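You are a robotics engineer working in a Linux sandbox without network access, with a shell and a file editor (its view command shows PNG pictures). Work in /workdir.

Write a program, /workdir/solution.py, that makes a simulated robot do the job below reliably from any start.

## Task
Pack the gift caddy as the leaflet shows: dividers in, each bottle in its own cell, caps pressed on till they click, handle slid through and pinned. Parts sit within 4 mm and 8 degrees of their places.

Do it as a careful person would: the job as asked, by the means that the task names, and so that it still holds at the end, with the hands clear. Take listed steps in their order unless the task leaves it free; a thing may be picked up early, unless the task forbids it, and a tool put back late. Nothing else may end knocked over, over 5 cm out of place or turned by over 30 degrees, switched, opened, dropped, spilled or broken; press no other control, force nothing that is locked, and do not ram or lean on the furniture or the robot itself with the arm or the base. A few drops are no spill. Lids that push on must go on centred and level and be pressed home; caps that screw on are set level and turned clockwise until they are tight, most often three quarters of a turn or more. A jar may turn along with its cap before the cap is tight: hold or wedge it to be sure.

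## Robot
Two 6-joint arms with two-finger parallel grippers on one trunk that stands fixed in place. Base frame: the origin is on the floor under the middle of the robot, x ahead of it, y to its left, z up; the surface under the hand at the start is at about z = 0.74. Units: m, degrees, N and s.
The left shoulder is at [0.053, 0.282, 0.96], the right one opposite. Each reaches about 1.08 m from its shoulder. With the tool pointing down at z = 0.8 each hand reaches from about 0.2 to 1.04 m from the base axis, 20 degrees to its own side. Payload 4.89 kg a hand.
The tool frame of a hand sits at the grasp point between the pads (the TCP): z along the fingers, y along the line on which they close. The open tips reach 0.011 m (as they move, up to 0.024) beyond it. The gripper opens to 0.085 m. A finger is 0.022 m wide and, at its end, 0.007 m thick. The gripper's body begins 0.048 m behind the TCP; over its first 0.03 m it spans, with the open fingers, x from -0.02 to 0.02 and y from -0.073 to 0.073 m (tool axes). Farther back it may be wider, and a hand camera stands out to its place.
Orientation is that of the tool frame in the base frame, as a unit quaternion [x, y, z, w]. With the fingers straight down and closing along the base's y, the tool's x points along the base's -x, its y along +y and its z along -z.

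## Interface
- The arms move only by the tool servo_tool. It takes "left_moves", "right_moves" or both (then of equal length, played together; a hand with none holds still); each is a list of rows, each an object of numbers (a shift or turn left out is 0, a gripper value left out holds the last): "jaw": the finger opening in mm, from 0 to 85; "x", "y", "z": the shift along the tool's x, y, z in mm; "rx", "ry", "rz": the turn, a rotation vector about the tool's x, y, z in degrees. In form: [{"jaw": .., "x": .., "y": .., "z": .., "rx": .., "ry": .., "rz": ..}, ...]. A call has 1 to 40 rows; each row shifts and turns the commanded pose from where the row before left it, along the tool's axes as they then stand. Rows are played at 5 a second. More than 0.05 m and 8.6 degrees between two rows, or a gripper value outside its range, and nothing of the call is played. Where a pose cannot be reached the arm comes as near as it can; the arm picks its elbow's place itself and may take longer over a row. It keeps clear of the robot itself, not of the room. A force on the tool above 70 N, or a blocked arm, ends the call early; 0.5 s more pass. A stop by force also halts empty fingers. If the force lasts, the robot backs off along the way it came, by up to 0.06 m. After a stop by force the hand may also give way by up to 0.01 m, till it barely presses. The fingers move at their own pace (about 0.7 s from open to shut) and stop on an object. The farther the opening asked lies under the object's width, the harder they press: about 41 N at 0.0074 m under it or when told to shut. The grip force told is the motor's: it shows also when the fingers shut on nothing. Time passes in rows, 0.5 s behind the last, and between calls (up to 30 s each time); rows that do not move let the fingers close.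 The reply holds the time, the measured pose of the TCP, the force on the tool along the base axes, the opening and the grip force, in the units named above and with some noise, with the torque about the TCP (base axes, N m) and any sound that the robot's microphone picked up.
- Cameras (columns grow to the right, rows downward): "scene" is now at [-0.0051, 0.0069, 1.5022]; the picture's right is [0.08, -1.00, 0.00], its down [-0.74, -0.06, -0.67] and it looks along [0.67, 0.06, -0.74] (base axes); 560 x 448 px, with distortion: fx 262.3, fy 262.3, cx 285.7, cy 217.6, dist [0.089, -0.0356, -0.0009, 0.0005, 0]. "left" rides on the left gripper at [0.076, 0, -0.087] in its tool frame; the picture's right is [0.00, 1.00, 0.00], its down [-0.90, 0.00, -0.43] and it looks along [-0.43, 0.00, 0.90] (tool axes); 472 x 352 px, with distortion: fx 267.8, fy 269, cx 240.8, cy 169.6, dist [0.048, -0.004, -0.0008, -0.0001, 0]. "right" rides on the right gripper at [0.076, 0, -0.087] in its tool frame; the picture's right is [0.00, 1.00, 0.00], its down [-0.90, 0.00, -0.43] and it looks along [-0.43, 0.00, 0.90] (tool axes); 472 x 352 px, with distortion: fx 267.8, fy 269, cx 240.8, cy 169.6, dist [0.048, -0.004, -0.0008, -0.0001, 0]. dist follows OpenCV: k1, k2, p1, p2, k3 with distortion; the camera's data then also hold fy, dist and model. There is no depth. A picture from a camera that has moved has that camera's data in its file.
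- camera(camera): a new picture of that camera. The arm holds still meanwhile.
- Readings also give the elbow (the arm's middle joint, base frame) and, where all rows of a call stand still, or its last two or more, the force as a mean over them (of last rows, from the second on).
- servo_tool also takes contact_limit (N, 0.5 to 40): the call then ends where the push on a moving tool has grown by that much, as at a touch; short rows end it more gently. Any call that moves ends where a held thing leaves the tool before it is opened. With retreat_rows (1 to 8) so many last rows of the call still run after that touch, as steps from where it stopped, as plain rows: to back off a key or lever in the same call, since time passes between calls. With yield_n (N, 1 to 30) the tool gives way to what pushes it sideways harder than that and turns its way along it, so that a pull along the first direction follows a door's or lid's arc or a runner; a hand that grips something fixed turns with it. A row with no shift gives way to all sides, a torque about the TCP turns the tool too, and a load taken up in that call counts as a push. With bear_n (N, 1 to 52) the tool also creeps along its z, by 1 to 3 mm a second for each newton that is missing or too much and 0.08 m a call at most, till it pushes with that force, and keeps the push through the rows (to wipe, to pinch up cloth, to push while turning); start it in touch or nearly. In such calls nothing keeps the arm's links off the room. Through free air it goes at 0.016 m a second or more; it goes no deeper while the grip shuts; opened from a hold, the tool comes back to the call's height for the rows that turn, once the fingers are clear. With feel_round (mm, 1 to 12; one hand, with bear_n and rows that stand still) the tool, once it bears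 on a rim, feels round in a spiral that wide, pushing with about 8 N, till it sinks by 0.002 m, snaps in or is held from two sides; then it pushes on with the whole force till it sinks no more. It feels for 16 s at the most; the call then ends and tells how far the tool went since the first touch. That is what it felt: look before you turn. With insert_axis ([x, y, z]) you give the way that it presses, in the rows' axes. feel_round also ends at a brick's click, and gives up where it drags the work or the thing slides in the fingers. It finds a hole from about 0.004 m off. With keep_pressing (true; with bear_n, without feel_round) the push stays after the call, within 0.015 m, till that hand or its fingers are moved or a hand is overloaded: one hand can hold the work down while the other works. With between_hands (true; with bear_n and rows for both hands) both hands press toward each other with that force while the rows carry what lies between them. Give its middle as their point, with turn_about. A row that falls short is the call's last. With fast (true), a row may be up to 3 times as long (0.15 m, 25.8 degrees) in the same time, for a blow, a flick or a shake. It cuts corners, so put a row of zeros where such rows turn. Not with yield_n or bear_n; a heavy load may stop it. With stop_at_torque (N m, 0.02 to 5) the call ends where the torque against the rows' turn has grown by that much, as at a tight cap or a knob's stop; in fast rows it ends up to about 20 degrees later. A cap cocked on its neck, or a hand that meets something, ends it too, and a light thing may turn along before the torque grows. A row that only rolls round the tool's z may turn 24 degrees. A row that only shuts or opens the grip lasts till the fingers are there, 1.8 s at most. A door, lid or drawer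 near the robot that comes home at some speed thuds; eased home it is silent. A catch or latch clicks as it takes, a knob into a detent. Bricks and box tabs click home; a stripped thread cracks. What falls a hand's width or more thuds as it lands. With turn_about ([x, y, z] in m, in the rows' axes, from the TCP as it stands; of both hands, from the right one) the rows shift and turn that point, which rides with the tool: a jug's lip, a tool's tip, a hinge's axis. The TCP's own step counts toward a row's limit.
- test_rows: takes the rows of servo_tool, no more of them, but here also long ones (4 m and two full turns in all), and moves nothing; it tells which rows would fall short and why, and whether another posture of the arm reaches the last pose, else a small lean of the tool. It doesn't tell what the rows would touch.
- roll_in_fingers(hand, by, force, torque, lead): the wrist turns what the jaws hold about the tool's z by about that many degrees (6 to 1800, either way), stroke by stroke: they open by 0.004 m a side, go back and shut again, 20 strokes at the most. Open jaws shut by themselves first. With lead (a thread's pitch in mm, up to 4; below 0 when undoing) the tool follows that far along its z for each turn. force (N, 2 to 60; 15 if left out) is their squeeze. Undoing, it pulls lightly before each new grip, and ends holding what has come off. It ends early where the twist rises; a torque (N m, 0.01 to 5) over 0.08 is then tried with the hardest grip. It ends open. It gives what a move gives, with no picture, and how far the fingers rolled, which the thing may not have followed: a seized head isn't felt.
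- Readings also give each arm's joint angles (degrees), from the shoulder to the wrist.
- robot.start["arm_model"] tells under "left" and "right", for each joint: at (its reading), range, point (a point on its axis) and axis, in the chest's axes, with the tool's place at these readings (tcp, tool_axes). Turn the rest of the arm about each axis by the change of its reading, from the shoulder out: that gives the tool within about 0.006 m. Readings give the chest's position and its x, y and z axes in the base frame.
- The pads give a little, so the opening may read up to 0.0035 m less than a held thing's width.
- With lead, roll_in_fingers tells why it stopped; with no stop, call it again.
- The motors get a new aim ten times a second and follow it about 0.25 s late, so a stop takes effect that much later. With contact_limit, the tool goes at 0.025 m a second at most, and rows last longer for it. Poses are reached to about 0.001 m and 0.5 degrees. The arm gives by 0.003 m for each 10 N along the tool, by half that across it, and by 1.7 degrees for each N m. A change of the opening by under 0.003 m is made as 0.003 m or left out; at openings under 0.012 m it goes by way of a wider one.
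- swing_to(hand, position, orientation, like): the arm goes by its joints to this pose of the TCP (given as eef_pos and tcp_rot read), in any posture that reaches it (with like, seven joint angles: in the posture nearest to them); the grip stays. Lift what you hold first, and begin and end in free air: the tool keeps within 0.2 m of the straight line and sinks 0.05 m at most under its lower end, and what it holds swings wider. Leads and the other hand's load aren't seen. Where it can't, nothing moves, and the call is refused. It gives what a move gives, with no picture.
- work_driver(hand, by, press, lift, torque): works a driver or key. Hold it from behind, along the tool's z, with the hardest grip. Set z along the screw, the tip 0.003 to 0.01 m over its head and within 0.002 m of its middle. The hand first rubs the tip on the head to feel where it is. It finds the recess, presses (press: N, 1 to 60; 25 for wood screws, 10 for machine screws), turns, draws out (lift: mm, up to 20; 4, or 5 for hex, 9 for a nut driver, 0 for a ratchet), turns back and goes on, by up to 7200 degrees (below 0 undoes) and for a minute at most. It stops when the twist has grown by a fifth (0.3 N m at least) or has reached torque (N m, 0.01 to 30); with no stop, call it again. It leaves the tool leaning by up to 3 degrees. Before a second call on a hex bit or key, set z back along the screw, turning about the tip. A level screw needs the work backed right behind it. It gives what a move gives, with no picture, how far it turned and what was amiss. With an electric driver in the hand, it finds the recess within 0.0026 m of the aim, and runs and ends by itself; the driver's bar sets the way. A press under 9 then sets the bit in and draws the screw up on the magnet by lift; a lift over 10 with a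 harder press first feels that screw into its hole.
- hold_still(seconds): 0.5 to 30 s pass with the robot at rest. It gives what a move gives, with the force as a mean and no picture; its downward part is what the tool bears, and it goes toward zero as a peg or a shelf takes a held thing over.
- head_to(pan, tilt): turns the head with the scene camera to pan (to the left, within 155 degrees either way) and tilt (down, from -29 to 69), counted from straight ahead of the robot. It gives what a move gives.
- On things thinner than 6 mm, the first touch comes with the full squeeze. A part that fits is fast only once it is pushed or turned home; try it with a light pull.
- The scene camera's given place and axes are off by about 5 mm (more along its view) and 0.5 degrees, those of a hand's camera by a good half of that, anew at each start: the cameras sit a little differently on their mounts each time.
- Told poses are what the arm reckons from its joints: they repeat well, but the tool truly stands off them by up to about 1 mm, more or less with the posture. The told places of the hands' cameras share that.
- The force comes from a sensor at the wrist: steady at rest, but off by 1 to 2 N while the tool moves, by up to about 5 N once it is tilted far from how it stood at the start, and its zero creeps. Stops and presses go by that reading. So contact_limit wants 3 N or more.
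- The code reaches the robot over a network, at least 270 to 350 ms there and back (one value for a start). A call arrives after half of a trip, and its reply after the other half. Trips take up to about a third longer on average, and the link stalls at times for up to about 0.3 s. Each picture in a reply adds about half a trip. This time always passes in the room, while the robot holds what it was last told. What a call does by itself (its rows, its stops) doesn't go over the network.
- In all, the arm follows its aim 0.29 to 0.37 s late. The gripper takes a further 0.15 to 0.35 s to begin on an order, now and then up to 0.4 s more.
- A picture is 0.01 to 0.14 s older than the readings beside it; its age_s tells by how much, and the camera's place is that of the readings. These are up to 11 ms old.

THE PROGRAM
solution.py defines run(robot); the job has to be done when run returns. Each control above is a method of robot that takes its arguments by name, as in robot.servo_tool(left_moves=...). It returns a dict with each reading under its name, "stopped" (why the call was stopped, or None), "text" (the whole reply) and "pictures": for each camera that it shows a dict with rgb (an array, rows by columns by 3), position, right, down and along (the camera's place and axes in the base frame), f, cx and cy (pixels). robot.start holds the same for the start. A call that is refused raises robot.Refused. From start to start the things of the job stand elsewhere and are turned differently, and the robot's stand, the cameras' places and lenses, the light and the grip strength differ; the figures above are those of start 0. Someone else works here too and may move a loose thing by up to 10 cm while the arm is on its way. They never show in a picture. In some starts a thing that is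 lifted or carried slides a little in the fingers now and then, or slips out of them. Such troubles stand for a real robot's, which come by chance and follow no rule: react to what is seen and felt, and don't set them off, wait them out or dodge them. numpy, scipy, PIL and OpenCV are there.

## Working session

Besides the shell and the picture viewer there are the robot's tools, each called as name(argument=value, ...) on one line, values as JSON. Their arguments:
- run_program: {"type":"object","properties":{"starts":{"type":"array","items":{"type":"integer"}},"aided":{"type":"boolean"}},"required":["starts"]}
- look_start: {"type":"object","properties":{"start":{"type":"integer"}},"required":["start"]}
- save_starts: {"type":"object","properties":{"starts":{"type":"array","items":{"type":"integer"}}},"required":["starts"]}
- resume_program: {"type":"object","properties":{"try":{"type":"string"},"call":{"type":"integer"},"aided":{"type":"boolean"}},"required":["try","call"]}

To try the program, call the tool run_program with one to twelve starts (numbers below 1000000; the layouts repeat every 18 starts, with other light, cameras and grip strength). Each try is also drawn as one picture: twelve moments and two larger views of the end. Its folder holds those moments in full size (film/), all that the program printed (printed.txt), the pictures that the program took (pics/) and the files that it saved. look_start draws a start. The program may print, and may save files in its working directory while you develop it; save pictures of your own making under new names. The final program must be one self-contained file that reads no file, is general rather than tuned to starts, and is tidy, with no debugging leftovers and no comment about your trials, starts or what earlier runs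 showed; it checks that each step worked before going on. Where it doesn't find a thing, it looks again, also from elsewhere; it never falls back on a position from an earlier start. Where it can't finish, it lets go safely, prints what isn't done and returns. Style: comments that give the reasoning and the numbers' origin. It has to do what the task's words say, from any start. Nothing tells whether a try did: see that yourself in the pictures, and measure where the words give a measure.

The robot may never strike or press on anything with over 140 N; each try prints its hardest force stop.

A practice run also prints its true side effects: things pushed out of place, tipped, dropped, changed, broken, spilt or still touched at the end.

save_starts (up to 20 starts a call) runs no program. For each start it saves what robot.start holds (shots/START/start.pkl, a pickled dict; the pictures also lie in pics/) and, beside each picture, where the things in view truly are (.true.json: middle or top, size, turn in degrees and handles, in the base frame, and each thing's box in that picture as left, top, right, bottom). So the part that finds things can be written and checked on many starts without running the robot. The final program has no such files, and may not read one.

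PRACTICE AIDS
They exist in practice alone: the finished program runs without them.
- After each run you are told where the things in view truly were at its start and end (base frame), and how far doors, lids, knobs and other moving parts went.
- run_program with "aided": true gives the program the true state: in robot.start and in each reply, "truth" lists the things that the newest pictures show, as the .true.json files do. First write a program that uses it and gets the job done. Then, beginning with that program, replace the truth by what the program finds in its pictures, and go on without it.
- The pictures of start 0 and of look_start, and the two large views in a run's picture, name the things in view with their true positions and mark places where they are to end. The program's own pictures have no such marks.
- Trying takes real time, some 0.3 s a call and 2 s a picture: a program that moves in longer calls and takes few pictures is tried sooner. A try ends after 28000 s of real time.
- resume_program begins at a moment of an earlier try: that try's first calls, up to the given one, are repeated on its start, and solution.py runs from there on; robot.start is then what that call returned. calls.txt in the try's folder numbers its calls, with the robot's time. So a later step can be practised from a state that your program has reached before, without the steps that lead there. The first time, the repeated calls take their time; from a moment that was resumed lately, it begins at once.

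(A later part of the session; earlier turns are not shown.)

```bash
cd /workdir && cat src/55_parts.py src/60_scene.py
```

```text
# ---------------------------------------------------------------------------
# The parts, how they are held and where the leaflet puts them
# ---------------------------------------------------------------------------

class Grip:
    """A way to hold a part that is `width` across, with `point` lying `bite` behind the fingertips."""

    def __init__(self, point, width, bite, yaw=0.0, lean=0.0):
        self.width = width
        self.pose = shift(*point) @ pointing_down(yaw, lean) @ shift(z=bite - reach_of_tips(width))


@dataclasses.dataclass(eq=False)
class Kind:
    shape: Shape
    twins: list            # turns that leave it looking the same
    rest: np.ndarray       # how it is set down on the table
    grips: list = ()       # those with which it can be packed, the best first
    spare: list = ()       # grips for only moving it about
    way: list = ()         # its poses, seen from the seat, from above the gables to just short of touching
    entry: list = ()       # and on from there, to where it is let go
    beyond: float = 2.5    # how much farther the hand aims, to be sure of the end
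    enough: float = 4.0    # if it sticks this near to the seat, it is in
    play: float = 8.0      # how much wider the jaws open to let go
    push: float = 8.0      # N at which a push on the way in is given up
    watched: bool = False  # its own hand's camera sees it end-on, so the other must help
    crown: tuple = None    # where a fingertip may press it home

    @property
    def inward(self):
        """The direction in which it goes home, in its own frame."""
        return unit((self.entry[-1] - self.entry[-2])[:3, 3])


def heights(*levels):
    return [shift(z=level) for level in levels]


def corner_first(x, z, tilt):
    """A short divider whose foremost lower corner lies so far from its place."""
    return shift(44.0 + x, 0.0, z) @ turn(y=tilt) @ shift(x=-44.0)


def cap_grip(lean):
    """The pads, with their round corners, reach to 2.5 mm above the cap's rim."""
    angle = math.radians(abs(lean))
    return Grip((0, 0, 14), 25, 3.5 + (8.0 - 7.5 * math.sin(angle)) / math.cos(angle), 0, lean)


HALF_TURNS = [np.eye(4), turn(z=180.0)]
ALL_ROUND = [turn(z=yaw) for yaw in range(0, 360, 15)]
LEANS = (0, 8, -8, 16, -16, 25, -25, 35, -35)

# The caddy is carried by the top of a gable.
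CADDY_KIND = Kind(CADDY, [np.eye(4)], np.eye(4), play=16.0, spare=[
    Grip((end * 73.0, 0, GABLE_TOP), 10, 24, yaw, lean)
    for lean in (0, 15, -15, 30) for end in (-1, 1) for yaw in (-90, 90)])
RACK_KIND = Kind(RACK, HALF_TURNS, np.eye(4))

# The hand is wider than the room between the gables.  These grips come from a search
# for the most clearance in the shapes above: the long divider is held near one end, so
# that the camera passes over the gable, and the short ones with the hand leaning out
# over the wall, where the gables are narrow.  Held firmly, they cannot be taken right
# down, and slide the last 10 mm in their grooves.
# The long divider has only 1 mm to spare between the gables; turned by 20 degrees, it has 4.
LONG_KIND = Kind(LONG_DIVIDER, HALF_TURNS, np.eye(4), [Grip((43, 0, 40), 4, 11, 180, 14)],
                 way=[shift(z=z) @ turn(z=20) for z in (172, 85, 58)] + heights(54),
                 entry=heights(42, 15, 10), beyond=0.0, enough=20.0, play=6.0, watched=True,
                 crown=(43, 0, DIVIDER_HEIGHT))
# A short one has half a millimetre between the walls: one corner goes in first and finds its wall.
SHORT_KIND = Kind(SHORT_DIVIDER, HALF_TURNS, np.eye(4), [Grip((-23, 0, 40), 4, 9, 180, 43)],
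                  way=[corner_first(-3, z, 10) for z in (172, 80, 57)],
                  entry=[corner_first(*step) for step in (
                      (-3, 45, 10), (0.8, 44, 10), (1, 42, 3), (0.6, 38, 0), (0.6, 15, 0), (0.6, 10, 0))],
                  beyond=0.0, enough=20.0, play=6.0, watched=True, crown=(-23, 0, DIVIDER_HEIGHT))
BOTTLE_KIND = Kind(BOTTLE, ALL_ROUND, np.eye(4), [Grip((0, 0, 114), 18, 11, 0, lean) for lean in LEANS],
                   way=heights(180, 110, 105, 57), entry=heights(41, 5, 0), enough=12.0)
# A cap is first held 25 mm to the far side, where it does not hide the bottle's mouth.
CAP_KIND = Kind(CAP, ALL_ROUND, np.eye(4), [cap_grip(lean) for lean in LEANS],
                way=[shift(25, 0, 64)] + heights(62, 24), entry=heights(12, 5, 0), play=6.0,
                crown=(0, 0, CAP_HEIGHT))
# Leaning back a little, the camera sees along the handle to the caddy.
HANDLE_KIND = Kind(HANDLE, [np.eye(4), turn(x=180.0)], shift(z=8),
                   [Grip((-91, 0, 0), 32, 3, 0, lean) for lean in (-15, -25, -5)],
                   [Grip((x, 0, 0), 16, 3.5, yaw, lean)
                    for lean in (0, 20, -20) for x in (-10, -50, 30) for yaw in (0, 180)],
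                   way=[shift(-200, 0, 35), shift(x=-195), shift(x=-183)],
                   entry=[shift(x=x) for x in (-167, -5, 0)],
                   push=5.0, watched=True, crown=(-100, 0, 0))
# Leaning 45 degrees, the hand takes the pin lying and sets it upright.
PIN_KIND = Kind(PIN, [turn(x=roll) for roll in range(0, 360, 15)], shift(z=9),
                [Grip((-19, 0, 0), 18, 1, 180, 45)],
                [Grip((-19, 0, 0), 18, 4, yaw, lean) for lean in (0, 20, -20) for yaw in (0, 180)],
                way=[shift(x=x) for x in (-50, -35, -27)], entry=[shift(x=x) for x in (-11, -5, 0)],
                watched=True, crown=(-26, 0, 0))


@dataclasses.dataclass(eq=False)
class Part:
    name: str
    kind: Kind
    base: "Part" = None       # the part that takes it
    seat: np.ndarray = None   # its place in that part's frame
    holder: object = None     # the hand or the part that carries it now; None is the table
    local: np.ndarray = None  # its pose in the holder's frame; None while it is not found
    tried: bool = False       # it has been taken up to be packed
    done: bool = False

    @property
    def pose(self):
        if self.holder is None or self.local is None:
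            return self.local
        return None if self.holder.pose is None else self.holder.pose @ self.local

    @pose.setter
    def pose(self, pose):
        self.local = pose if self.holder is None or pose is None else inverse(self.holder.pose) @ pose

    def put(self, holder, pose):
        self.holder = holder
        self.pose = pose

    def rides_on(self, other):
        return self is other or isinstance(self.holder, Part) and self.holder.rides_on(other)

    @property
    def body(self):
        return self.kind.shape, self.pose

    @property
    def short_by(self):
        """How far it has still to go to its seat."""
        return (inverse(self.pose) @ self.base.pose @ self.seat)[:3, 3] @ self.kind.inward

    def way_in(self, seat):
        """Its poses on the way in and through the entry."""
        way = [seat @ offset for offset in self.kind.way + self.kind.entry]
        if self.kind is BOTTLE_KIND:
            # The end cells leave 2 mm to the gables, so their bottles come in 7 mm from them.
            way[:2] = [shift(x=-0.15 * seat[0, 3]) @ pose for pose in way[:2]]
        return [self.base.pose @ pose for pose in way]


# The bottles' cells as the leaflet shows them, back row first, with the colour of each
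# label as the cameras see it under neutral light.
CELLS = {"blue": (-46.0, 23.2), "green": (0.0, 23.2), "white": (46.0, 23.2),
         "purple": (-46.0, -23.2), "red": (0.0, -23.2), "yellow": (46.0, -23.2)}
LABELS = {"blue": (20, 85, 165), "green": (45, 120, 65), "white": (170, 170, 170),
          "purple": (70, 50, 110), "red": (170, 35, 30), "yellow": (170, 145, 20)}


def surface_colours(pose, points, normals, views, others):
    """The colours at these points of a thing, wherever a view faces them."""
    points, normals = place(pose, points), normals @ pose[:3, :3].T
    colours = [np.zeros((0, 3))]
    for view in views:
        facing = points[(unit(view.eye - points) * normals).sum(1) > 0.3]
        facing = facing[view.sees(facing, others)]
        if len(facing):
            colours.append(sample(view.colour, view.project(facing)))
    return np.concatenate(colours)


def label_votes(pose, views, others):
    """For each of LABELS, the share of a bottle's label that has this hue."""
    points = np.array(lathe(*[(20, z) for z in range(18, 66, 6)], sides=36))
    colours = surface_colours(pose, points, unit(points * (1, 1, 0)), views, others) + 5.0
    known = np.r_[list(LABELS.values()), [TABLE_COLOUR]] + 5.0
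    nearest = (unit(colours) @ unit(known).T).argmax(1)
    return np.bincount(nearest, minlength=len(known))[:-1] / (len(colours) + 20.0)


def label_in_front(pose, views, others):
    """Whether the caddy's red label is on the -y side of this pose (None: not seen)."""
    votes = []
    for side in (-1.0, 1.0):
        points = np.array(box(range(-42, 43, 4), (side * 50.5,), range(15, 47, 4)))
        colours = surface_colours(pose, points, np.tile((0, side, 0), (len(points), 1)), views, others)
        if len(colours) > 40:
            # Green over red is about 0.45 on the label and 0.72 on the wood.
            votes.append((np.median(colours[:, 1] / (colours[:, 0] + 1.0)) - 0.6) * side)
    return sum(votes) > 0.0 if abs(sum(votes)) > 0.06 else None


# ---------------------------------------------------------------------------
# What is known about the table
# ---------------------------------------------------------------------------

class Scene:
    """The parts in the leaflet's order, where they are, and what else is in the way."""

    def __init__(self):
        self.caddy = Part("caddy", CADDY_KIND)
        self.rack = Part("rack", RACK_KIND)
        self.dividers = [Part("long divider", LONG_KIND, self.caddy, shift(z=FLOOR))] + [
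            Part("short divider", SHORT_KIND, self.caddy, shift(x, 0, FLOOR) @ turn(z=90)) for x in (-23, 23)]
        self.bottles = [Part(name + " bottle", BOTTLE_KIND, self.caddy, shift(*cell, FLOOR))
                        for name, cell in CELLS.items()]
        self.caps = [Part("cap", CAP_KIND, bottle, shift(z=BOTTLE_HEIGHT - 17.0)) for bottle in self.bottles]
        self.handle = Part("handle", HANDLE_KIND, self.caddy, shift(-1, 0, HOLE))
        self.pin = Part("pin", PIN_KIND, self.handle, shift(PIN_HOLE, 0, 12) @ turn(y=90))
        self.parts = [self.caddy, self.rack] + self.dividers + self.bottles + self.caps + [self.handle, self.pin]
        self.backdrop = np.zeros((0, 3))
        self.top = None

    def bodies(self, *ignored):
        """The (shape, pose) of each known part, but for these and what they carry."""
        return [part.body for part in self.parts
                if part.pose is not None and not any(map(part.rides_on, ignored))]

    def missing(self):
        return [part for part in self.parts if part.pose is None]

    def obstacles(self, *ignored):
        return Obstacles(np.concatenate(
            [self.backdrop] + [place(pose, shape.skin) for shape, pose in self.bodies(*ignored)]))

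    @contextlib.contextmanager
    def supposing(self, poses):
        """For planning: let these parts stand at other poses (None: gone) for a while."""
        before = [(part.holder, part.local) for part in poses]
        for part, pose in poses.items():
            part.put(None, pose)
        try:
            yield
        finally:
            for part, (holder, local) in zip(poses, before):
                part.holder, part.local = holder, local

    def room_map(self, *ignored):
        """For each cell of the table, how far it is to the nearest thing or edge."""
        free = self.top.copy()
        for shape, pose in self.bodies(*ignored):
            free[Survey.footprint(shape, pose)] = False
        return ndimage.distance_transform_edt(np.pad(free, 1))[1:-1, 1:-1] * Survey.CELL

    def free_places(self, part, rest, trouble, movable=()):
        """Poses for a part to lie as `rest`, best first: little `trouble` (in mm), much room.

        Places from which `movable` parts must first be cleared come later.
        """
        room, cleared = self.room_map(part), self.room_map(part, *movable)
        plan = np.unique(np.round(place(rest, part.kind.shape.skin)[:, :2] / 10.0), axis=0) * 10.0
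        spots = np.array(box(range(460, 881, 15), range(-330, 481, 15), (0,)))[:, :2]
        found = []
        for yaw in [0] if part.kind.twins is ALL_ROUND else range(-180, 180, 15):
            cells = Survey.cells(spots[:, None] + plan @ turn(z=yaw)[:2, :2].T)
            cells = tuple(np.moveaxis(np.clip(cells, 0, np.array(Survey.SIZE) - 1), -1, 0))
            crowding = 45.0 - np.minimum(room[cells], 45.0)
            costs = 8.0 * crowding.max(1) + 30.0 * crowding.mean(1)
            found += [(cost + trouble(x, y, yaw), x, y, yaw)
                      for (x, y), cost, margin in zip(spots, costs, cleared[cells].min(1)) if margin > 18.0]
        for number, spot in enumerate(sorted(found)):
            note("   place", number) if number % 100 == 99 else 0  #dev
            yield on_table(*spot[1:]) @ rest

    def fit(self, part, views, slack, frame=None, pose=None):
        """Lay a part onto its edges, beginning at `pose` or where it is believed to be."""
        with self.supposing({part: part.pose if pose is None else pose}):
            others = [other.body for other in self.parts if other is not part and other.pose is not None]
            fit = Fit(*part.body, views, slack, others, frame)
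            show(part, fit)  #dev
        return fit

    def fit_on_table(self, part, views, slack, pose=None):
        """Fit a part that can only have slid and turned on what it stands on."""
        pose = part.pose if pose is None else pose
        # The same slack at the ends of a long part means less of a turn.
        yaw = min(np.degrees(slack / np.abs(part.kind.shape.bounds[:, :2]).max()), 12.0)
        if part.kind.twins is ALL_ROUND and abs(pose[2, 2]) > 0.9:
            yaw = 0.0
        return self.fit(part, views, (slack, slack, 0, 0, 0, yaw), shift(*pose[:3, 3]), pose)

    def spot(self, survey, part, count=1):
        """Up to `count` places where such a part lies, carved out and then checked by its edges."""
        kind, fits = part.kind, []
        turns = kind.twins is not ALL_ROUND
        for score, pose in survey.candidates(kind.shape, kind.rest, range(0, 360, 6) if turns else [0],
                                             count + 3, self.bodies()):
            views = survey.best_views(pose, self.bodies())
            fit = max((self.fit_on_table(part, views, 9.0, pose @ twin) for twin in HALF_TURNS[:1 + turns]),
                      key=lambda fit: fit.share)
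            note("  spot", part.name, round(score, 2), round(fit.share, 2), fit.count, fit.pose[:2, 3])  #dev
            # Clutter finds up to 0.6 of the edges and carves poorly; the part itself finds 0.7 and more.
            if fit.share > 0.62 and score + 2.0 * fit.share > 1.9:
                fits.append((score + 2.0 * fit.share, fit.pose))
        poses = []
        for _, pose in sorted(fits, key=lambda fit: -fit[0]):
            if all(apart((kind.shape, other), (kind.shape, pose)) > 0.0 for other in poses):
                poses.append(pose)
        return poses[:count]

    def identify(self, survey):
        """Forget the parts that are no longer where they were, and search for all that are missing."""
        for part in self.parts:
            if part.holder is None and part.pose is not None:
                fit = self.fit_on_table(part, survey.best_views(part.pose, self.bodies(part)), 4.0)
                part.pose = fit.pose if fit.share > 0.55 else None
        if self.caddy.pose is None:
            for pose in self.spot(survey, self.caddy):
                front = label_in_front(pose, survey.views, self.bodies())
                if front is not None:
                    self.caddy.pose = pose if front else pose @ turn(z=180.0)
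        self.read_rack(survey)
        for part in self.missing():
            if part.tried and part.base.pose is not None:
                self.look_in_seat(survey, part)
        self.find_bottles(survey)
        for kind in (HANDLE_KIND, LONG_KIND, SHORT_KIND, CAP_KIND, PIN_KIND):
            lost = [part for part in self.parts if part.kind is kind and part.local is None]
            if lost:
                for part, pose in zip(lost, self.spot(survey, lost[0], len(lost))):
                    part.pose = pose

    def read_rack(self, survey):
        """The dividers stand in the rack 35 mm apart and 6 mm up."""
        rack = self.rack
        if rack.pose is None:
            for divider in self.dividers:
                if divider.holder is rack:
                    divider.put(None, None)
            rack.pose = next(iter(self.spot(survey, rack)), None)
        if rack.pose is None:
            return
        views = sorted(survey.views, key=lambda view: np.linalg.norm(view.eye - rack.pose[:3, 3]))[:6]
        for divider in self.dividers:
            if divider.local is None:
                taken = [other.local[1, 3] for other in self.dividers if other.holder is rack]
                fit = max((self.fit(divider, views, (1, 1.5, 0, 0, 0, 1), pose=rack.pose @ shift(0, y, 6))
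                           for y in (35, 0, -35) if all(abs(y - other) > 10.0 for other in taken)),
                          key=lambda fit: fit.share)
                if fit.share > 0.5:
                    divider.put(rack, fit.pose)

    def look_in_seat(self, survey, part):
        """A part that got lost on its way in may have dropped into its place."""
        seat = part.base.pose @ part.seat
        views = sorted(survey.views, key=lambda view: np.linalg.norm(view.eye - seat[:3, 3]))[:8]
        fit = self.fit(part, views, np.r_[1.5 + 4.0 * np.abs(part.kind.inward), 0, 0, 0],
                       pose=seat @ shift(*(-4.0 * part.kind.inward)))
        if fit.share > 0.62:
            part.put(part.base, fit.pose)

    def find_bottles(self, survey):
        lost = [bottle for bottle in self.bottles if bottle.local is None]
        if lost:
            poses = self.spot(survey, lost[0], len(lost))
            wanted = [self.bottles.index(bottle) for bottle in lost]
            votes = np.array([label_votes(pose, survey.views, self.bodies() + [
                (BOTTLE, other) for other in poses if other is not pose]) for pose in poses]).reshape(-1, 6)
            note(votes)  #dev
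            for row, column in zip(*linear_sum_assignment(-votes[:, wanted])):
                if votes[row, wanted[column]] > 0.15:
                    lost[column].pose = poses[row]


class Obstacles:
    """Points on the things that a hand, its load and its arm must keep clear of."""

    FAR = 40.0          # larger gaps are not told apart
    ARM_RADIUS = 60.0
    GUARD = 130.0       # the robot itself stops an arm's middle line about this far from the other's
    TRUNK = 260.0       # and a wrist about this far from the trunk's axis

    def __init__(self, points):
        self.points, self.spines = points, []

    def add_arm(self, arm, pose, joints):
        """Count the other arm in, standing so."""
        links, hand = arm.kinematics.spine(joints)
        ball = self.ARM_RADIUS * unit(np.array(box(*[(-1, 0, 1)] * 3), float))
        skins = [place(pose, hand_shape(arm.jaw).skin[::3]), (links[:, None] + ball).reshape(-1, 3)]
        if arm.load:
            skins.append(place(pose @ arm.hold, arm.load.kind.shape.skin))
        self.points = np.concatenate([self.points] + skins)
        self.spines.append((links, hand))
        return self

    def gap(self, shape, pose):
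        corners = place(pose, shape.bounds)
        near = self.within(corners, self.FAR)
        local = place(inverse(pose), near)
        close = (local > shape.bounds[0] - self.FAR) & (local < shape.bounds[-1] + self.FAR)
        return shape.distance(local[close.all(1)]).min(initial=self.FAR)

    def within(self, points, reach):
        return self.points[((self.points > points.min(0) - reach) & (self.points < points.max(0) + reach)).all(1)]

    def arm_gap(self, kinematics, joints):
        links, hand = kinematics.spine(joints)
        reach = self.ARM_RADIUS + self.FAR
        gaps = [cdist(links, self.within(links, reach)).min(initial=reach) - self.ARM_RADIUS,
                links[:, 2].min() - TABLE - self.ARM_RADIUS, np.hypot(*links[-8:, :2].T).min() - self.TRUNK]
        for other_links, other_hand in self.spines:
            gaps += [cdist(np.r_[links, hand], other_links).min() - self.GUARD,
                     cdist(links, other_hand).min() - self.GUARD]
        return min(gaps)
```

```bash
cd /workdir && cat src/70_workshop.py src/75_planner.py
```

```text
# ---------------------------------------------------------------------------
# Getting about
# ---------------------------------------------------------------------------

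class Workshop:
    """Both arms over the scene: looking round, and moving without touching anything."""

    # Poses of the left hand (x, y, z, yaw, lean) from which, with their mirror images
    # for the right one, each spot of the table is seen from several sides.
    OUTLOOKS = ((600, 330, 1100, 0, 20), (600, 330, 1100, 90, 0), (740, 330, 1090, 90, 25),
                (830, 330, 1090, 130, 25), (780, 300, 1090, 0, -5), (700, 330, 1090, -90, 20),
                (620, 300, 1080, -70, -20))
    MIDDLE = 75.0  # y of the middle of the laid table

    def __init__(self, robot):
        self.robot = robot
        self.arms = [Arm(robot, "left"), Arm(robot, "right")]
        self.scene = Scene()
        self.setbacks = 0  # in the present step

    def move_both(self, goals):
        rows = {}
        for arm, goal in zip(self.arms, goals):
            rows[arm.name + "_moves"] = rows_through(arm.pose, line(arm.pose, goal, arm.STRIDE))
            rows[arm.name + "_moves"][0]["jaw"] = 85.0
        count = max(map(len, rows.values())) + 1
        reply = self.robot.servo_tool(fast=True, **{
            name: moves + [{}] * (count - len(moves)) for name, moves in rows.items()})
        for arm in self.arms:
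            arm.read(reply)

    def take_views(self, ahead, outward, twist):
        """Pictures from both hands at the outlooks, which are shifted and turned by so much."""
        shots = [[(arm.pose, self.robot.start["pictures"][arm.name])] if arm.mount is None else []
                 for arm in self.arms]
        for x, y, z, yaw, lean in self.OUTLOOKS:
            self.move_both([shift(x + ahead, self.MIDDLE + arm.side * (y + outward - self.MIDDLE), z)
                            @ pointing_down(arm.side * (yaw + twist), lean) for arm in self.arms])
            for arm, taken in zip(self.arms, shots):
                taken.append((arm.pose, arm.snap()))
        self.move_both([self.parking(arm) for arm in self.arms])
        views = []
        for arm, taken in zip(self.arms, shots):
            if arm.mount is None:
                arm.calibrate(taken)
            views += [arm.view(picture)[1] for _, picture in taken]
        return views

    def survey(self):
        """Look the table over from above everything on it, and from elsewhere while a part is missing."""
        scene, views = self.scene, []
        for offset in ((0, 0, 0), (-70, 0, -20), (-30, 70, 15)):
            views += self.take_views(*offset)
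            survey = Survey(views)
            scene.identify(survey)
            scene.backdrop = survey.backdrop(scene.bodies())
            scene.top = survey.top(scene.bodies())
            note("survey: missing", [part.name for part in scene.missing()])  #dev
            if not scene.missing():
                break

    @staticmethod
    def parking(arm):
        return shift(450, arm.side * 490, 1080) @ pointing_down()

    def other(self, arm):
        return self.arms[1 - self.arms.index(arm)]

    def park(self, arm):
        if max(gap(arm.pose, self.parking(arm))) > 20.0:
            self.travel(arm, self.parking(arm))

    def make_room(self, arm):
        """Park the other arm; if this one bars its way, this one has to go first."""
        try:
            self.park(self.other(arm))
        except Failed:
            self.park(arm)
            self.park(self.other(arm))

    def comfort(self, arm, poses, jaw, obstacles):
        """The least room, in mm, that the hand and the arm have at these poses.

        A degree of a joint's remaining range counts as one mm.
        """
        least = obstacles.FAR
        for pose in poses:
            least = min(least, obstacles.gap(hand_shape(jaw), pose))
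            if least < 0.0:
                return least
            joints = arm.kinematics.posture(pose)
            least = min(least, arm.kinematics.margin(joints))
            if least < 0.0:
                return least
            least = min(least, obstacles.arm_gap(arm.kinematics, joints))
        return least

    def route(self, arm, goal, jaw=None):
        """The legs of the lowest free way up, across and down to `goal`, or None."""
        other = self.other(arm)
        obstacles = self.scene.obstacles(arm.load).add_arm(other, other.pose, other.joints)
        bodies = [(hand_shape(max(arm.jaw, round(jaw or 0))), np.eye(4))]
        if arm.load:
            bodies.append((arm.load.kind.shape, arm.hold))

        def room(pose):
            return min(obstacles.gap(shape, pose @ local) for shape, local in bodies)

        def via(pose, height):
            """Above `pose`, and nearer to the shoulder if that is out of reach."""
            lowest = min(place(pose @ local, shape.corners)[:, 2].min() for shape, local in bodies)
            pose = raised(pose, max(TABLE + height - lowest, 0.0))
            for _ in range(8):
                joints = arm.kinematics.posture(pose)
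                if joints is not None and joints[2] > 15.0:
                    break
                pose = shift(*(25.0 * unit(arm.kinematics.points[0] - pose[:3, 3])[:2])) @ pose
            return pose

        def room_along(legs):
            """Least room on the way; straight up or down, that of the end will do."""
            least, joints = obstacles.FAR, arm.joints
            for leg, allowance in zip(legs, (18.0 - room(arm.pose), 0.0, 0.0, 18.0 - room(goal))):
                for pose in leg:
                    joints = arm.kinematics.solve(pose, joints)
                    if arm.kinematics.margin(joints) < -3.0:
                        return -90.0
                    # The arm is drawn amply, so what passed in planning may pass here.
                    least = min(least, room(pose) + max(allowance, 0.0),
                                obstacles.arm_gap(arm.kinematics, joints) + 5.0)
                    if least < 0.0:
                        return least
            return least

        # Someone may have moved a thing, so long ways pass over the caddy's height anyway.
        near = np.linalg.norm((goal - arm.pose)[:2, 3]) < 40.0
        best = (-90.0, None)
        # Detours lead round the other arm, or back from the leaflet to where a long load can turn.
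        detours = (shift(), shift(y=arm.side * 200.0), shift(x=-200.0))
        for detour, height, long_way in itertools.product(detours, (0, 185, 230, 320)[not near:], (False, True)):
            stops = [arm.pose, via(arm.pose, height), via(detour @ arm.pose, height), via(goal, height), goal]
            ways = list(zip(stops, stops[1:], (False, False, long_way, False)))
            least = room_along([line(a, b, 20.0, turned) for a, b, turned in ways])
            best = max(best, (least, ways), key=lambda option: option[0])
            if least > 15.0:
                break
        note("  travel", arm.name, goal[:3, 3], "room", round(best[0]), "h", height, long_way, detour[:2, 3])  #dev
        if best[0] < 4.0:
            return None
        return [line(a, b, arm.STRIDE, turned) for a, b, turned in best[1]
                if turned or max(gap(a, b)) > 0.01] or [[goal]]

    def travel(self, arm, goal, jaw=None):
        legs = self.route(arm, goal, jaw)
        if legs is None:
            raise Failed(f"the {arm.name} arm has no free way")
        arm.follow(legs, jaw)


# ---------------------------------------------------------------------------
# Choosing hands, grips and places
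# ---------------------------------------------------------------------------

class Planner(Workshop):

    HOVER = 60.0   # from this far above a grip the camera has the part in its middle
    OPENING = 16.0  # the jaws come down this much wider than the part

    def nearest_arms(self, pose):
        return sorted(self.arms, key=lambda arm: -arm.side * (pose[1, 3] - self.MIDDLE))

    def best_pick(self, arm, part, pose, grip, obstacles):
        """Of the sides from which a part at `pose` can be taken, the roomiest: (room, its pose)."""
        best, jaw = (-90.0, None), round(grip.width + self.OPENING)
        for twin in part.kind.twins:
            tool = pose @ twin @ grip.pose
            level = abs(tool[2, 1]) < 0.14
            if level and tool[2, 2] < -0.5 and place(tool, hand_shape(jaw).corners)[:, 2].min() > TABLE:
                room = self.comfort(arm, [tool, raised(tool, self.HOVER)], jaw, obstacles)
                # Of equally roomy ones, that with the camera toward the robot turns the wrist least.
                best = max(best, (min(room, 20.0) - tool[0, 0], pose @ twin), key=lambda option: option[0])
        return best

    def best_seat(self, arm, part, grip, obstacles):
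        """Of the ways round that a part may go in, the one with most room: (room, seat)."""
        best = (-90.0, None)
        for twin in part.kind.twins:
            poses = [pose @ grip.pose for pose in part.way_in(part.seat @ twin)[::-1]]
            if poses[0][2, 2] < -0.5:
                room = self.comfort(arm, poses, round(grip.width + part.kind.play), obstacles)
                best = max(best, (room, part.seat @ twin), key=lambda option: option[0])
        return best

    def roomiest_seat(self, part):
        """(room, seat, arm, grip) for the best way to put a part in, wherever it comes from."""
        obstacles = self.scene.obstacles(part)
        return max((self.best_seat(arm, part, grip, obstacles) + (arm, grip)
                    for arm in self.arms for grip in part.kind.grips), key=lambda way: way[0])

    def plan(self, part, pose, room=2.0):
        """(arm, grip, pose, seat) with which a part at `pose` can be taken, with `room`, and packed; or None."""
        obstacles = self.scene.obstacles(part)
        most, best = 2.0, None
        for arm, grip in itertools.product(self.nearest_arms(pose), part.kind.grips):
            taking, turned = self.best_pick(arm, part, pose, grip, obstacles)
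            if taking > max(most, room):
                seating, seat = self.best_seat(arm, part, grip, obstacles)
                if min(taking, seating) > most:
                    most, best = min(taking, seating) + 0.5, (arm, grip, turned, seat)
                if most > 7.0:
                    break
        note("plan", part.name, round(most, 1), best and best[0].name)  #dev
        return best

    def lookouts(self, arm, part, grip):
        """Poses from which the other hand sees this one put a part in from the side, the best first."""
        watcher = self.other(arm)
        way = part.way_in(part.seat)
        gate = way[len(part.kind.way) - 1]
        tools = [pose @ grip.pose for pose in (gate, way[-1], way[0])]
        obstacles = self.scene.obstacles(part)
        for tool in tools:
            joints = arm.kinematics.posture(tool)
            obstacles.add_arm(arm, tool, arm.joints if joints is None else joints)
        edges = place(gate, part.kind.shape.edges[:, 0])
        edges = edges[:: len(edges) // 60]
        target = (edges.mean(0) + place(self.scene.caddy.pose, (0, 0, 110))) / 2.0
        screens = self.scene.bodies(part) + [(hand_shape(arm.jaw), tools[0])]
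        options = []
        for yaw, dip, distance in itertools.product(range(0, 360, 15), (25, 40), (280, 340, 400)):
            # The camera looks 25 degrees across its own tool.
            pose = pointing_down(yaw, dip - 65.0)
            camera = pose @ watcher.mount
            eye = target - distance * camera[:3, 2]
            pose[:3, 3] = eye - camera[:3, 3]
            across = abs(unit(edges.mean(0) - eye) @ tools[0][:3, 1])
            if across > 0.35:
                hidden = np.any([shape.hides(place(inverse(at), eye), place(inverse(at), edges), 1.0)
                                 for shape, at in screens], axis=0)
                options.append((across * (1.0 - hidden.mean()) * 280.0 / distance, pose))
        for worth, pose in sorted(options, key=lambda option: -option[0]):
            # The setback may have been that the arms were in each other's way.
            if worth > 0.2 and self.comfort(watcher, [pose], 85, obstacles) > (35.0 if self.setbacks else 22.0):
                note("lookout", round(worth, 2))  #dev
                yield pose

    def serves(self, station, moved):
        """Whether the rest of the job can be done with the caddy there and these parts moved."""
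        scene = self.scene
        # Both arms bring bottles, so both must reach all cells with some range to spare.
        for arm, x in itertools.product(self.arms, (-GABLE_IN, GABLE_IN)):
            over = station @ shift(x, 0, 260.0) @ turn(z=-heading(station)) @ pointing_down()
            if arm.kinematics.margin(arm.kinematics.posture(over)) < 10.0:
                return False
        with scene.supposing({scene.caddy: station, **moved}):
            for part in [scene.pin, scene.handle] + scene.dividers[::-1]:
                # Only the dividers go in while the bottles still stand about.
                gone = scene.dividers if part in scene.dividers else scene.dividers + scene.bottles + scene.caps
                # The room between the gables is the same everywhere; all else needs some to spare.
                obstacles = scene.obstacles(part, scene.caddy, *gone)
                with scene.supposing({scene.handle: station @ scene.handle.seat}):
                    if not part.done and self.best_seat(self.arms[0], part, part.kind.grips[0], obstacles)[0] < 10.0:
                        return False
        return True

    def carriers(self, part):
        """A function that tells how a part can be carried to a goal: (arm, grip, from, to) or None."""
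        obstacles = self.scene.obstacles(part)
        picks = [(arm, grip) + self.best_pick(arm, part, part.pose, grip, obstacles)
                 for grip in (*part.kind.spare, *part.kind.grips) for arm in self.nearest_arms(part.pose)]
        picks = sorted((pick for pick in picks if pick[2] > 3.0), key=lambda pick: -min(pick[2], 12.0))
        if not picks:
            raise Failed(f"no hand can take the {part.name} where it is")

        def carrier(goal):
            around = self.scene.obstacles(part)
            for arm, grip, _, pose in picks:
                room, turned = self.best_pick(arm, part, goal, grip, around)
                if room > 6.0:
                    return arm, grip, pose, turned
            return None

        return carrier

    def choose_station(self):
        """A good place for the caddy, and the parts that stand in its way there."""
        scene = self.scene
        carrier = self.carriers(scene.caddy)
        movable = [part for part in scene.bottles + scene.caps + [scene.pin]
                   if part.pose is not None and part.holder is None]
        shoulders = np.array([arm.kinematics.points[0, :2] for arm in self.arms])

        def trouble(x, y, yaw):
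            """Handiest is the middle of the table, within 800 mm of both shoulders, the label toward them."""
            stretch = max(np.hypot(*(shoulders - (x, y)).T).max() - 800.0, 0.0)
            return math.hypot(x - 660, y - self.MIDDLE) + 0.5 * abs(wrap(yaw + 90)) + 30.0 * stretch

        for station in scene.free_places(scene.caddy, np.eye(4), trouble, movable):
            in_the_way = {part: None for part in movable if apart((CADDY, station), part.body) < 18.0}
            if self.serves(station, in_the_way):
                with scene.supposing(in_the_way):
                    if carrier(station):
                        return station, in_the_way
        raise Failed("there is no room to work round the caddy")
```

```bash
cd /workdir && cat dev/lg.sh dev/rep.py | head -70; ls runs | grep 015; python3 dev/rep.py 015 2>&1 | cut -c1-200 | head -150
```

```text
#!/bin/bash
# lg.sh RUN n : the n lines before each TROUBLE
grep -v "  spot\|still there" /workdir/runs/$1/log.txt | sed 's/ spread.*//; s/stopped in row/row/; s/the force on the tool changed by as much as/force/; s/  */ /g' | cut -c1-${4:-165} | grep -m${3:-1} -B$2 TROUBLE
"""rep.py PREFIX : per step, what was unusual"""
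import sys,glob,re,numpy as np
names=['survey','settle','long','short1','short2']+['b%d'%i for i in range(6)]+['c%d'%i for i in range(6)]+['handle','pin','clear']
num=lambda l:[float(x) for x in re.findall(r'-?\d+\.\d*',l[l.index('[',3):])]
for d in sorted(glob.glob(f'/workdir/runs/{sys.argv[1]}*')):
    txt=open(d+'/log.txt').read(); out=[]
    for m in re.split(r'=== step ',txt)[1:]:
        L=m.split('\n'); k=int(L[0]); nm=names[k]; s=''
        ends=[num(l) for l in L if ']   end' in l]; seated=[num(l) for l in L if ']   seated' in l]; press=[l for l in L if ']   press' in l]
        holds=[num(l) for l in L if 'hold vs grip' in l]
        if len(ends)>1: s+=' ends'+str([round(e[0] if nm in('handle','pin') else e[2]) for e in ends]).replace(' ','')
        if seated and (np.abs(seated[0][:3]).max()>1.6 or len(seated)>1): s+=' seat'+str([e[:3] for e in seated]).replace(' ','')
        if press and nm[0]!='c': s+=' PRESS'
        if press and nm[0]=='c' and (len(press)>8 or 'False' in press[-1]): s+=f' press{len(press)}:{num(press[-1])[2]}'
        if holds and np.abs(holds).max()>2.2: s+=' hold'+str([round(x) for x in holds[int(np.abs(holds).max(1).argmax())]]).replace(' ','')
        if 'felt' in m: s+=' felt'
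        if nm in('long','short1','short2','handle','pin') and 'lookout' not in m: s+=' blind'
        s+=''.join(' +'+l.split()[3] for l in L if '] relocate' in l)
        s+=''.join(' !!'+l.split('TROUBLE ')[1][4:30] for l in L if 'TROUBLE' in l)[:120]
        if s: out.append(nm+':'+s)
    print(d.split('/')[-1],' | '.join(out))
015_start18
015_start19
015_start21
015_start25
015_start28
015_start29
015_start30
015_start31
015_start33
015_start34
015_start35
015_start41
015_start18 settle: +caddy | short2: hold[-8,0,11,0,3,0] | b0: seat[[-0.2,-1.7,-0.2]] !!blue bottle slipped out of | b1: ends[5,5] seat[[1.7,-0.1,0.9]] | c1: seat[[1.7,-0.2,-1.1]] | c2: !!fingers miss
015_start19 settle: +blue +caddy | c0: !!fingers missed the cap | c2: ends[3,3] | handle: ends[-33,-23,-9,-9] !!handle is stuck | pin: ends[-21,-20,-20,-20,60] seat[[-2.0,-0.8,0.8],[-0.0,-2.8,-0.5]] P
015_start21 settle: hold[1,0,3,0,-1,0] +green +red +caddy | long: !!caddy is not where it was !!fingers missed the long di !!fingers missed the long di !!fingers missed the long di !!fi
015_start25 settle: +caddy | c2: seat[[1.8,0.1,-1.1]] hold[-3,0,-2,0,4,0] | c5: hold[-2,0,1,0,3,0] | handle: ends[-4,0] | pin: +pin !!fingers missed the pin !!pin slipped out of the fin
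015_start28 settle: +white +caddy | b3: ends[4,4] | b4: !!red bottle slipped out of  | handle: seat[[-2.4,-0.4,-0.4],[-0.7,-0.3,-0.5]] PRESS +handle
015_start29 settle: +caddy | handle: ends[-32,-2] | pin: +pin
015_start30 settle: +caddy | long: hold[-3,0,-1,0,0,0] | short2: seat[[-1.9,-0.4,-0.0]] | handle: !!handle slipped out of the  | pin: hold[-1,0,2,0,0,0]
015_start31 settle: +white +caddy | long: hold[-3,0,-1,0,0,0] | c1: seat[[1.3,-0.0,-2.2]] | c2: seat[[2.1,-0.2,-1.3]] hold[-3,0,-1,0,4,0] | handle: ends[-6,0]
015_start33 settle: +purple +caddy | long: seat[[2.1,-0.5,-0.0]] hold[-3,0,0,0,4,0] | b1: ends[3,3] !!green bottle slipped out o | b3: seat[[1.9,0.5,0.4]] | b4: seat[[1.8,0.6,0.1]] | handle: +handle |
015_start34 settle: +caddy | long: hold[-2,0,0,0,0,0] | c0: !!fingers missed the cap | c1: seat[[2.0,-0.1,-1.1]] | c2: hold[-2,0,3,0,2,0] | handle: ends[-7,-7,-9,-9,-17,-16,-55,-23,-21,-14,-13] seat[[
015_start35 settle: +caddy | b4: seat[[2.2,-0.3,0.5]] | handle: +handle | pin: blind !!pin is not to be seen !!and can take the pin where !!and can take the pin where !!and can take the pin where !!an
015_start41 b3: !!purple bottle is not to be !!purple bottle is not to be !!purple bottle is not to be | handle: ends[-7,-8] seat[[-6.7,0.1,-0.5],[-0.5,0.2,-0.5]] PRESS !!handle is stuck
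```

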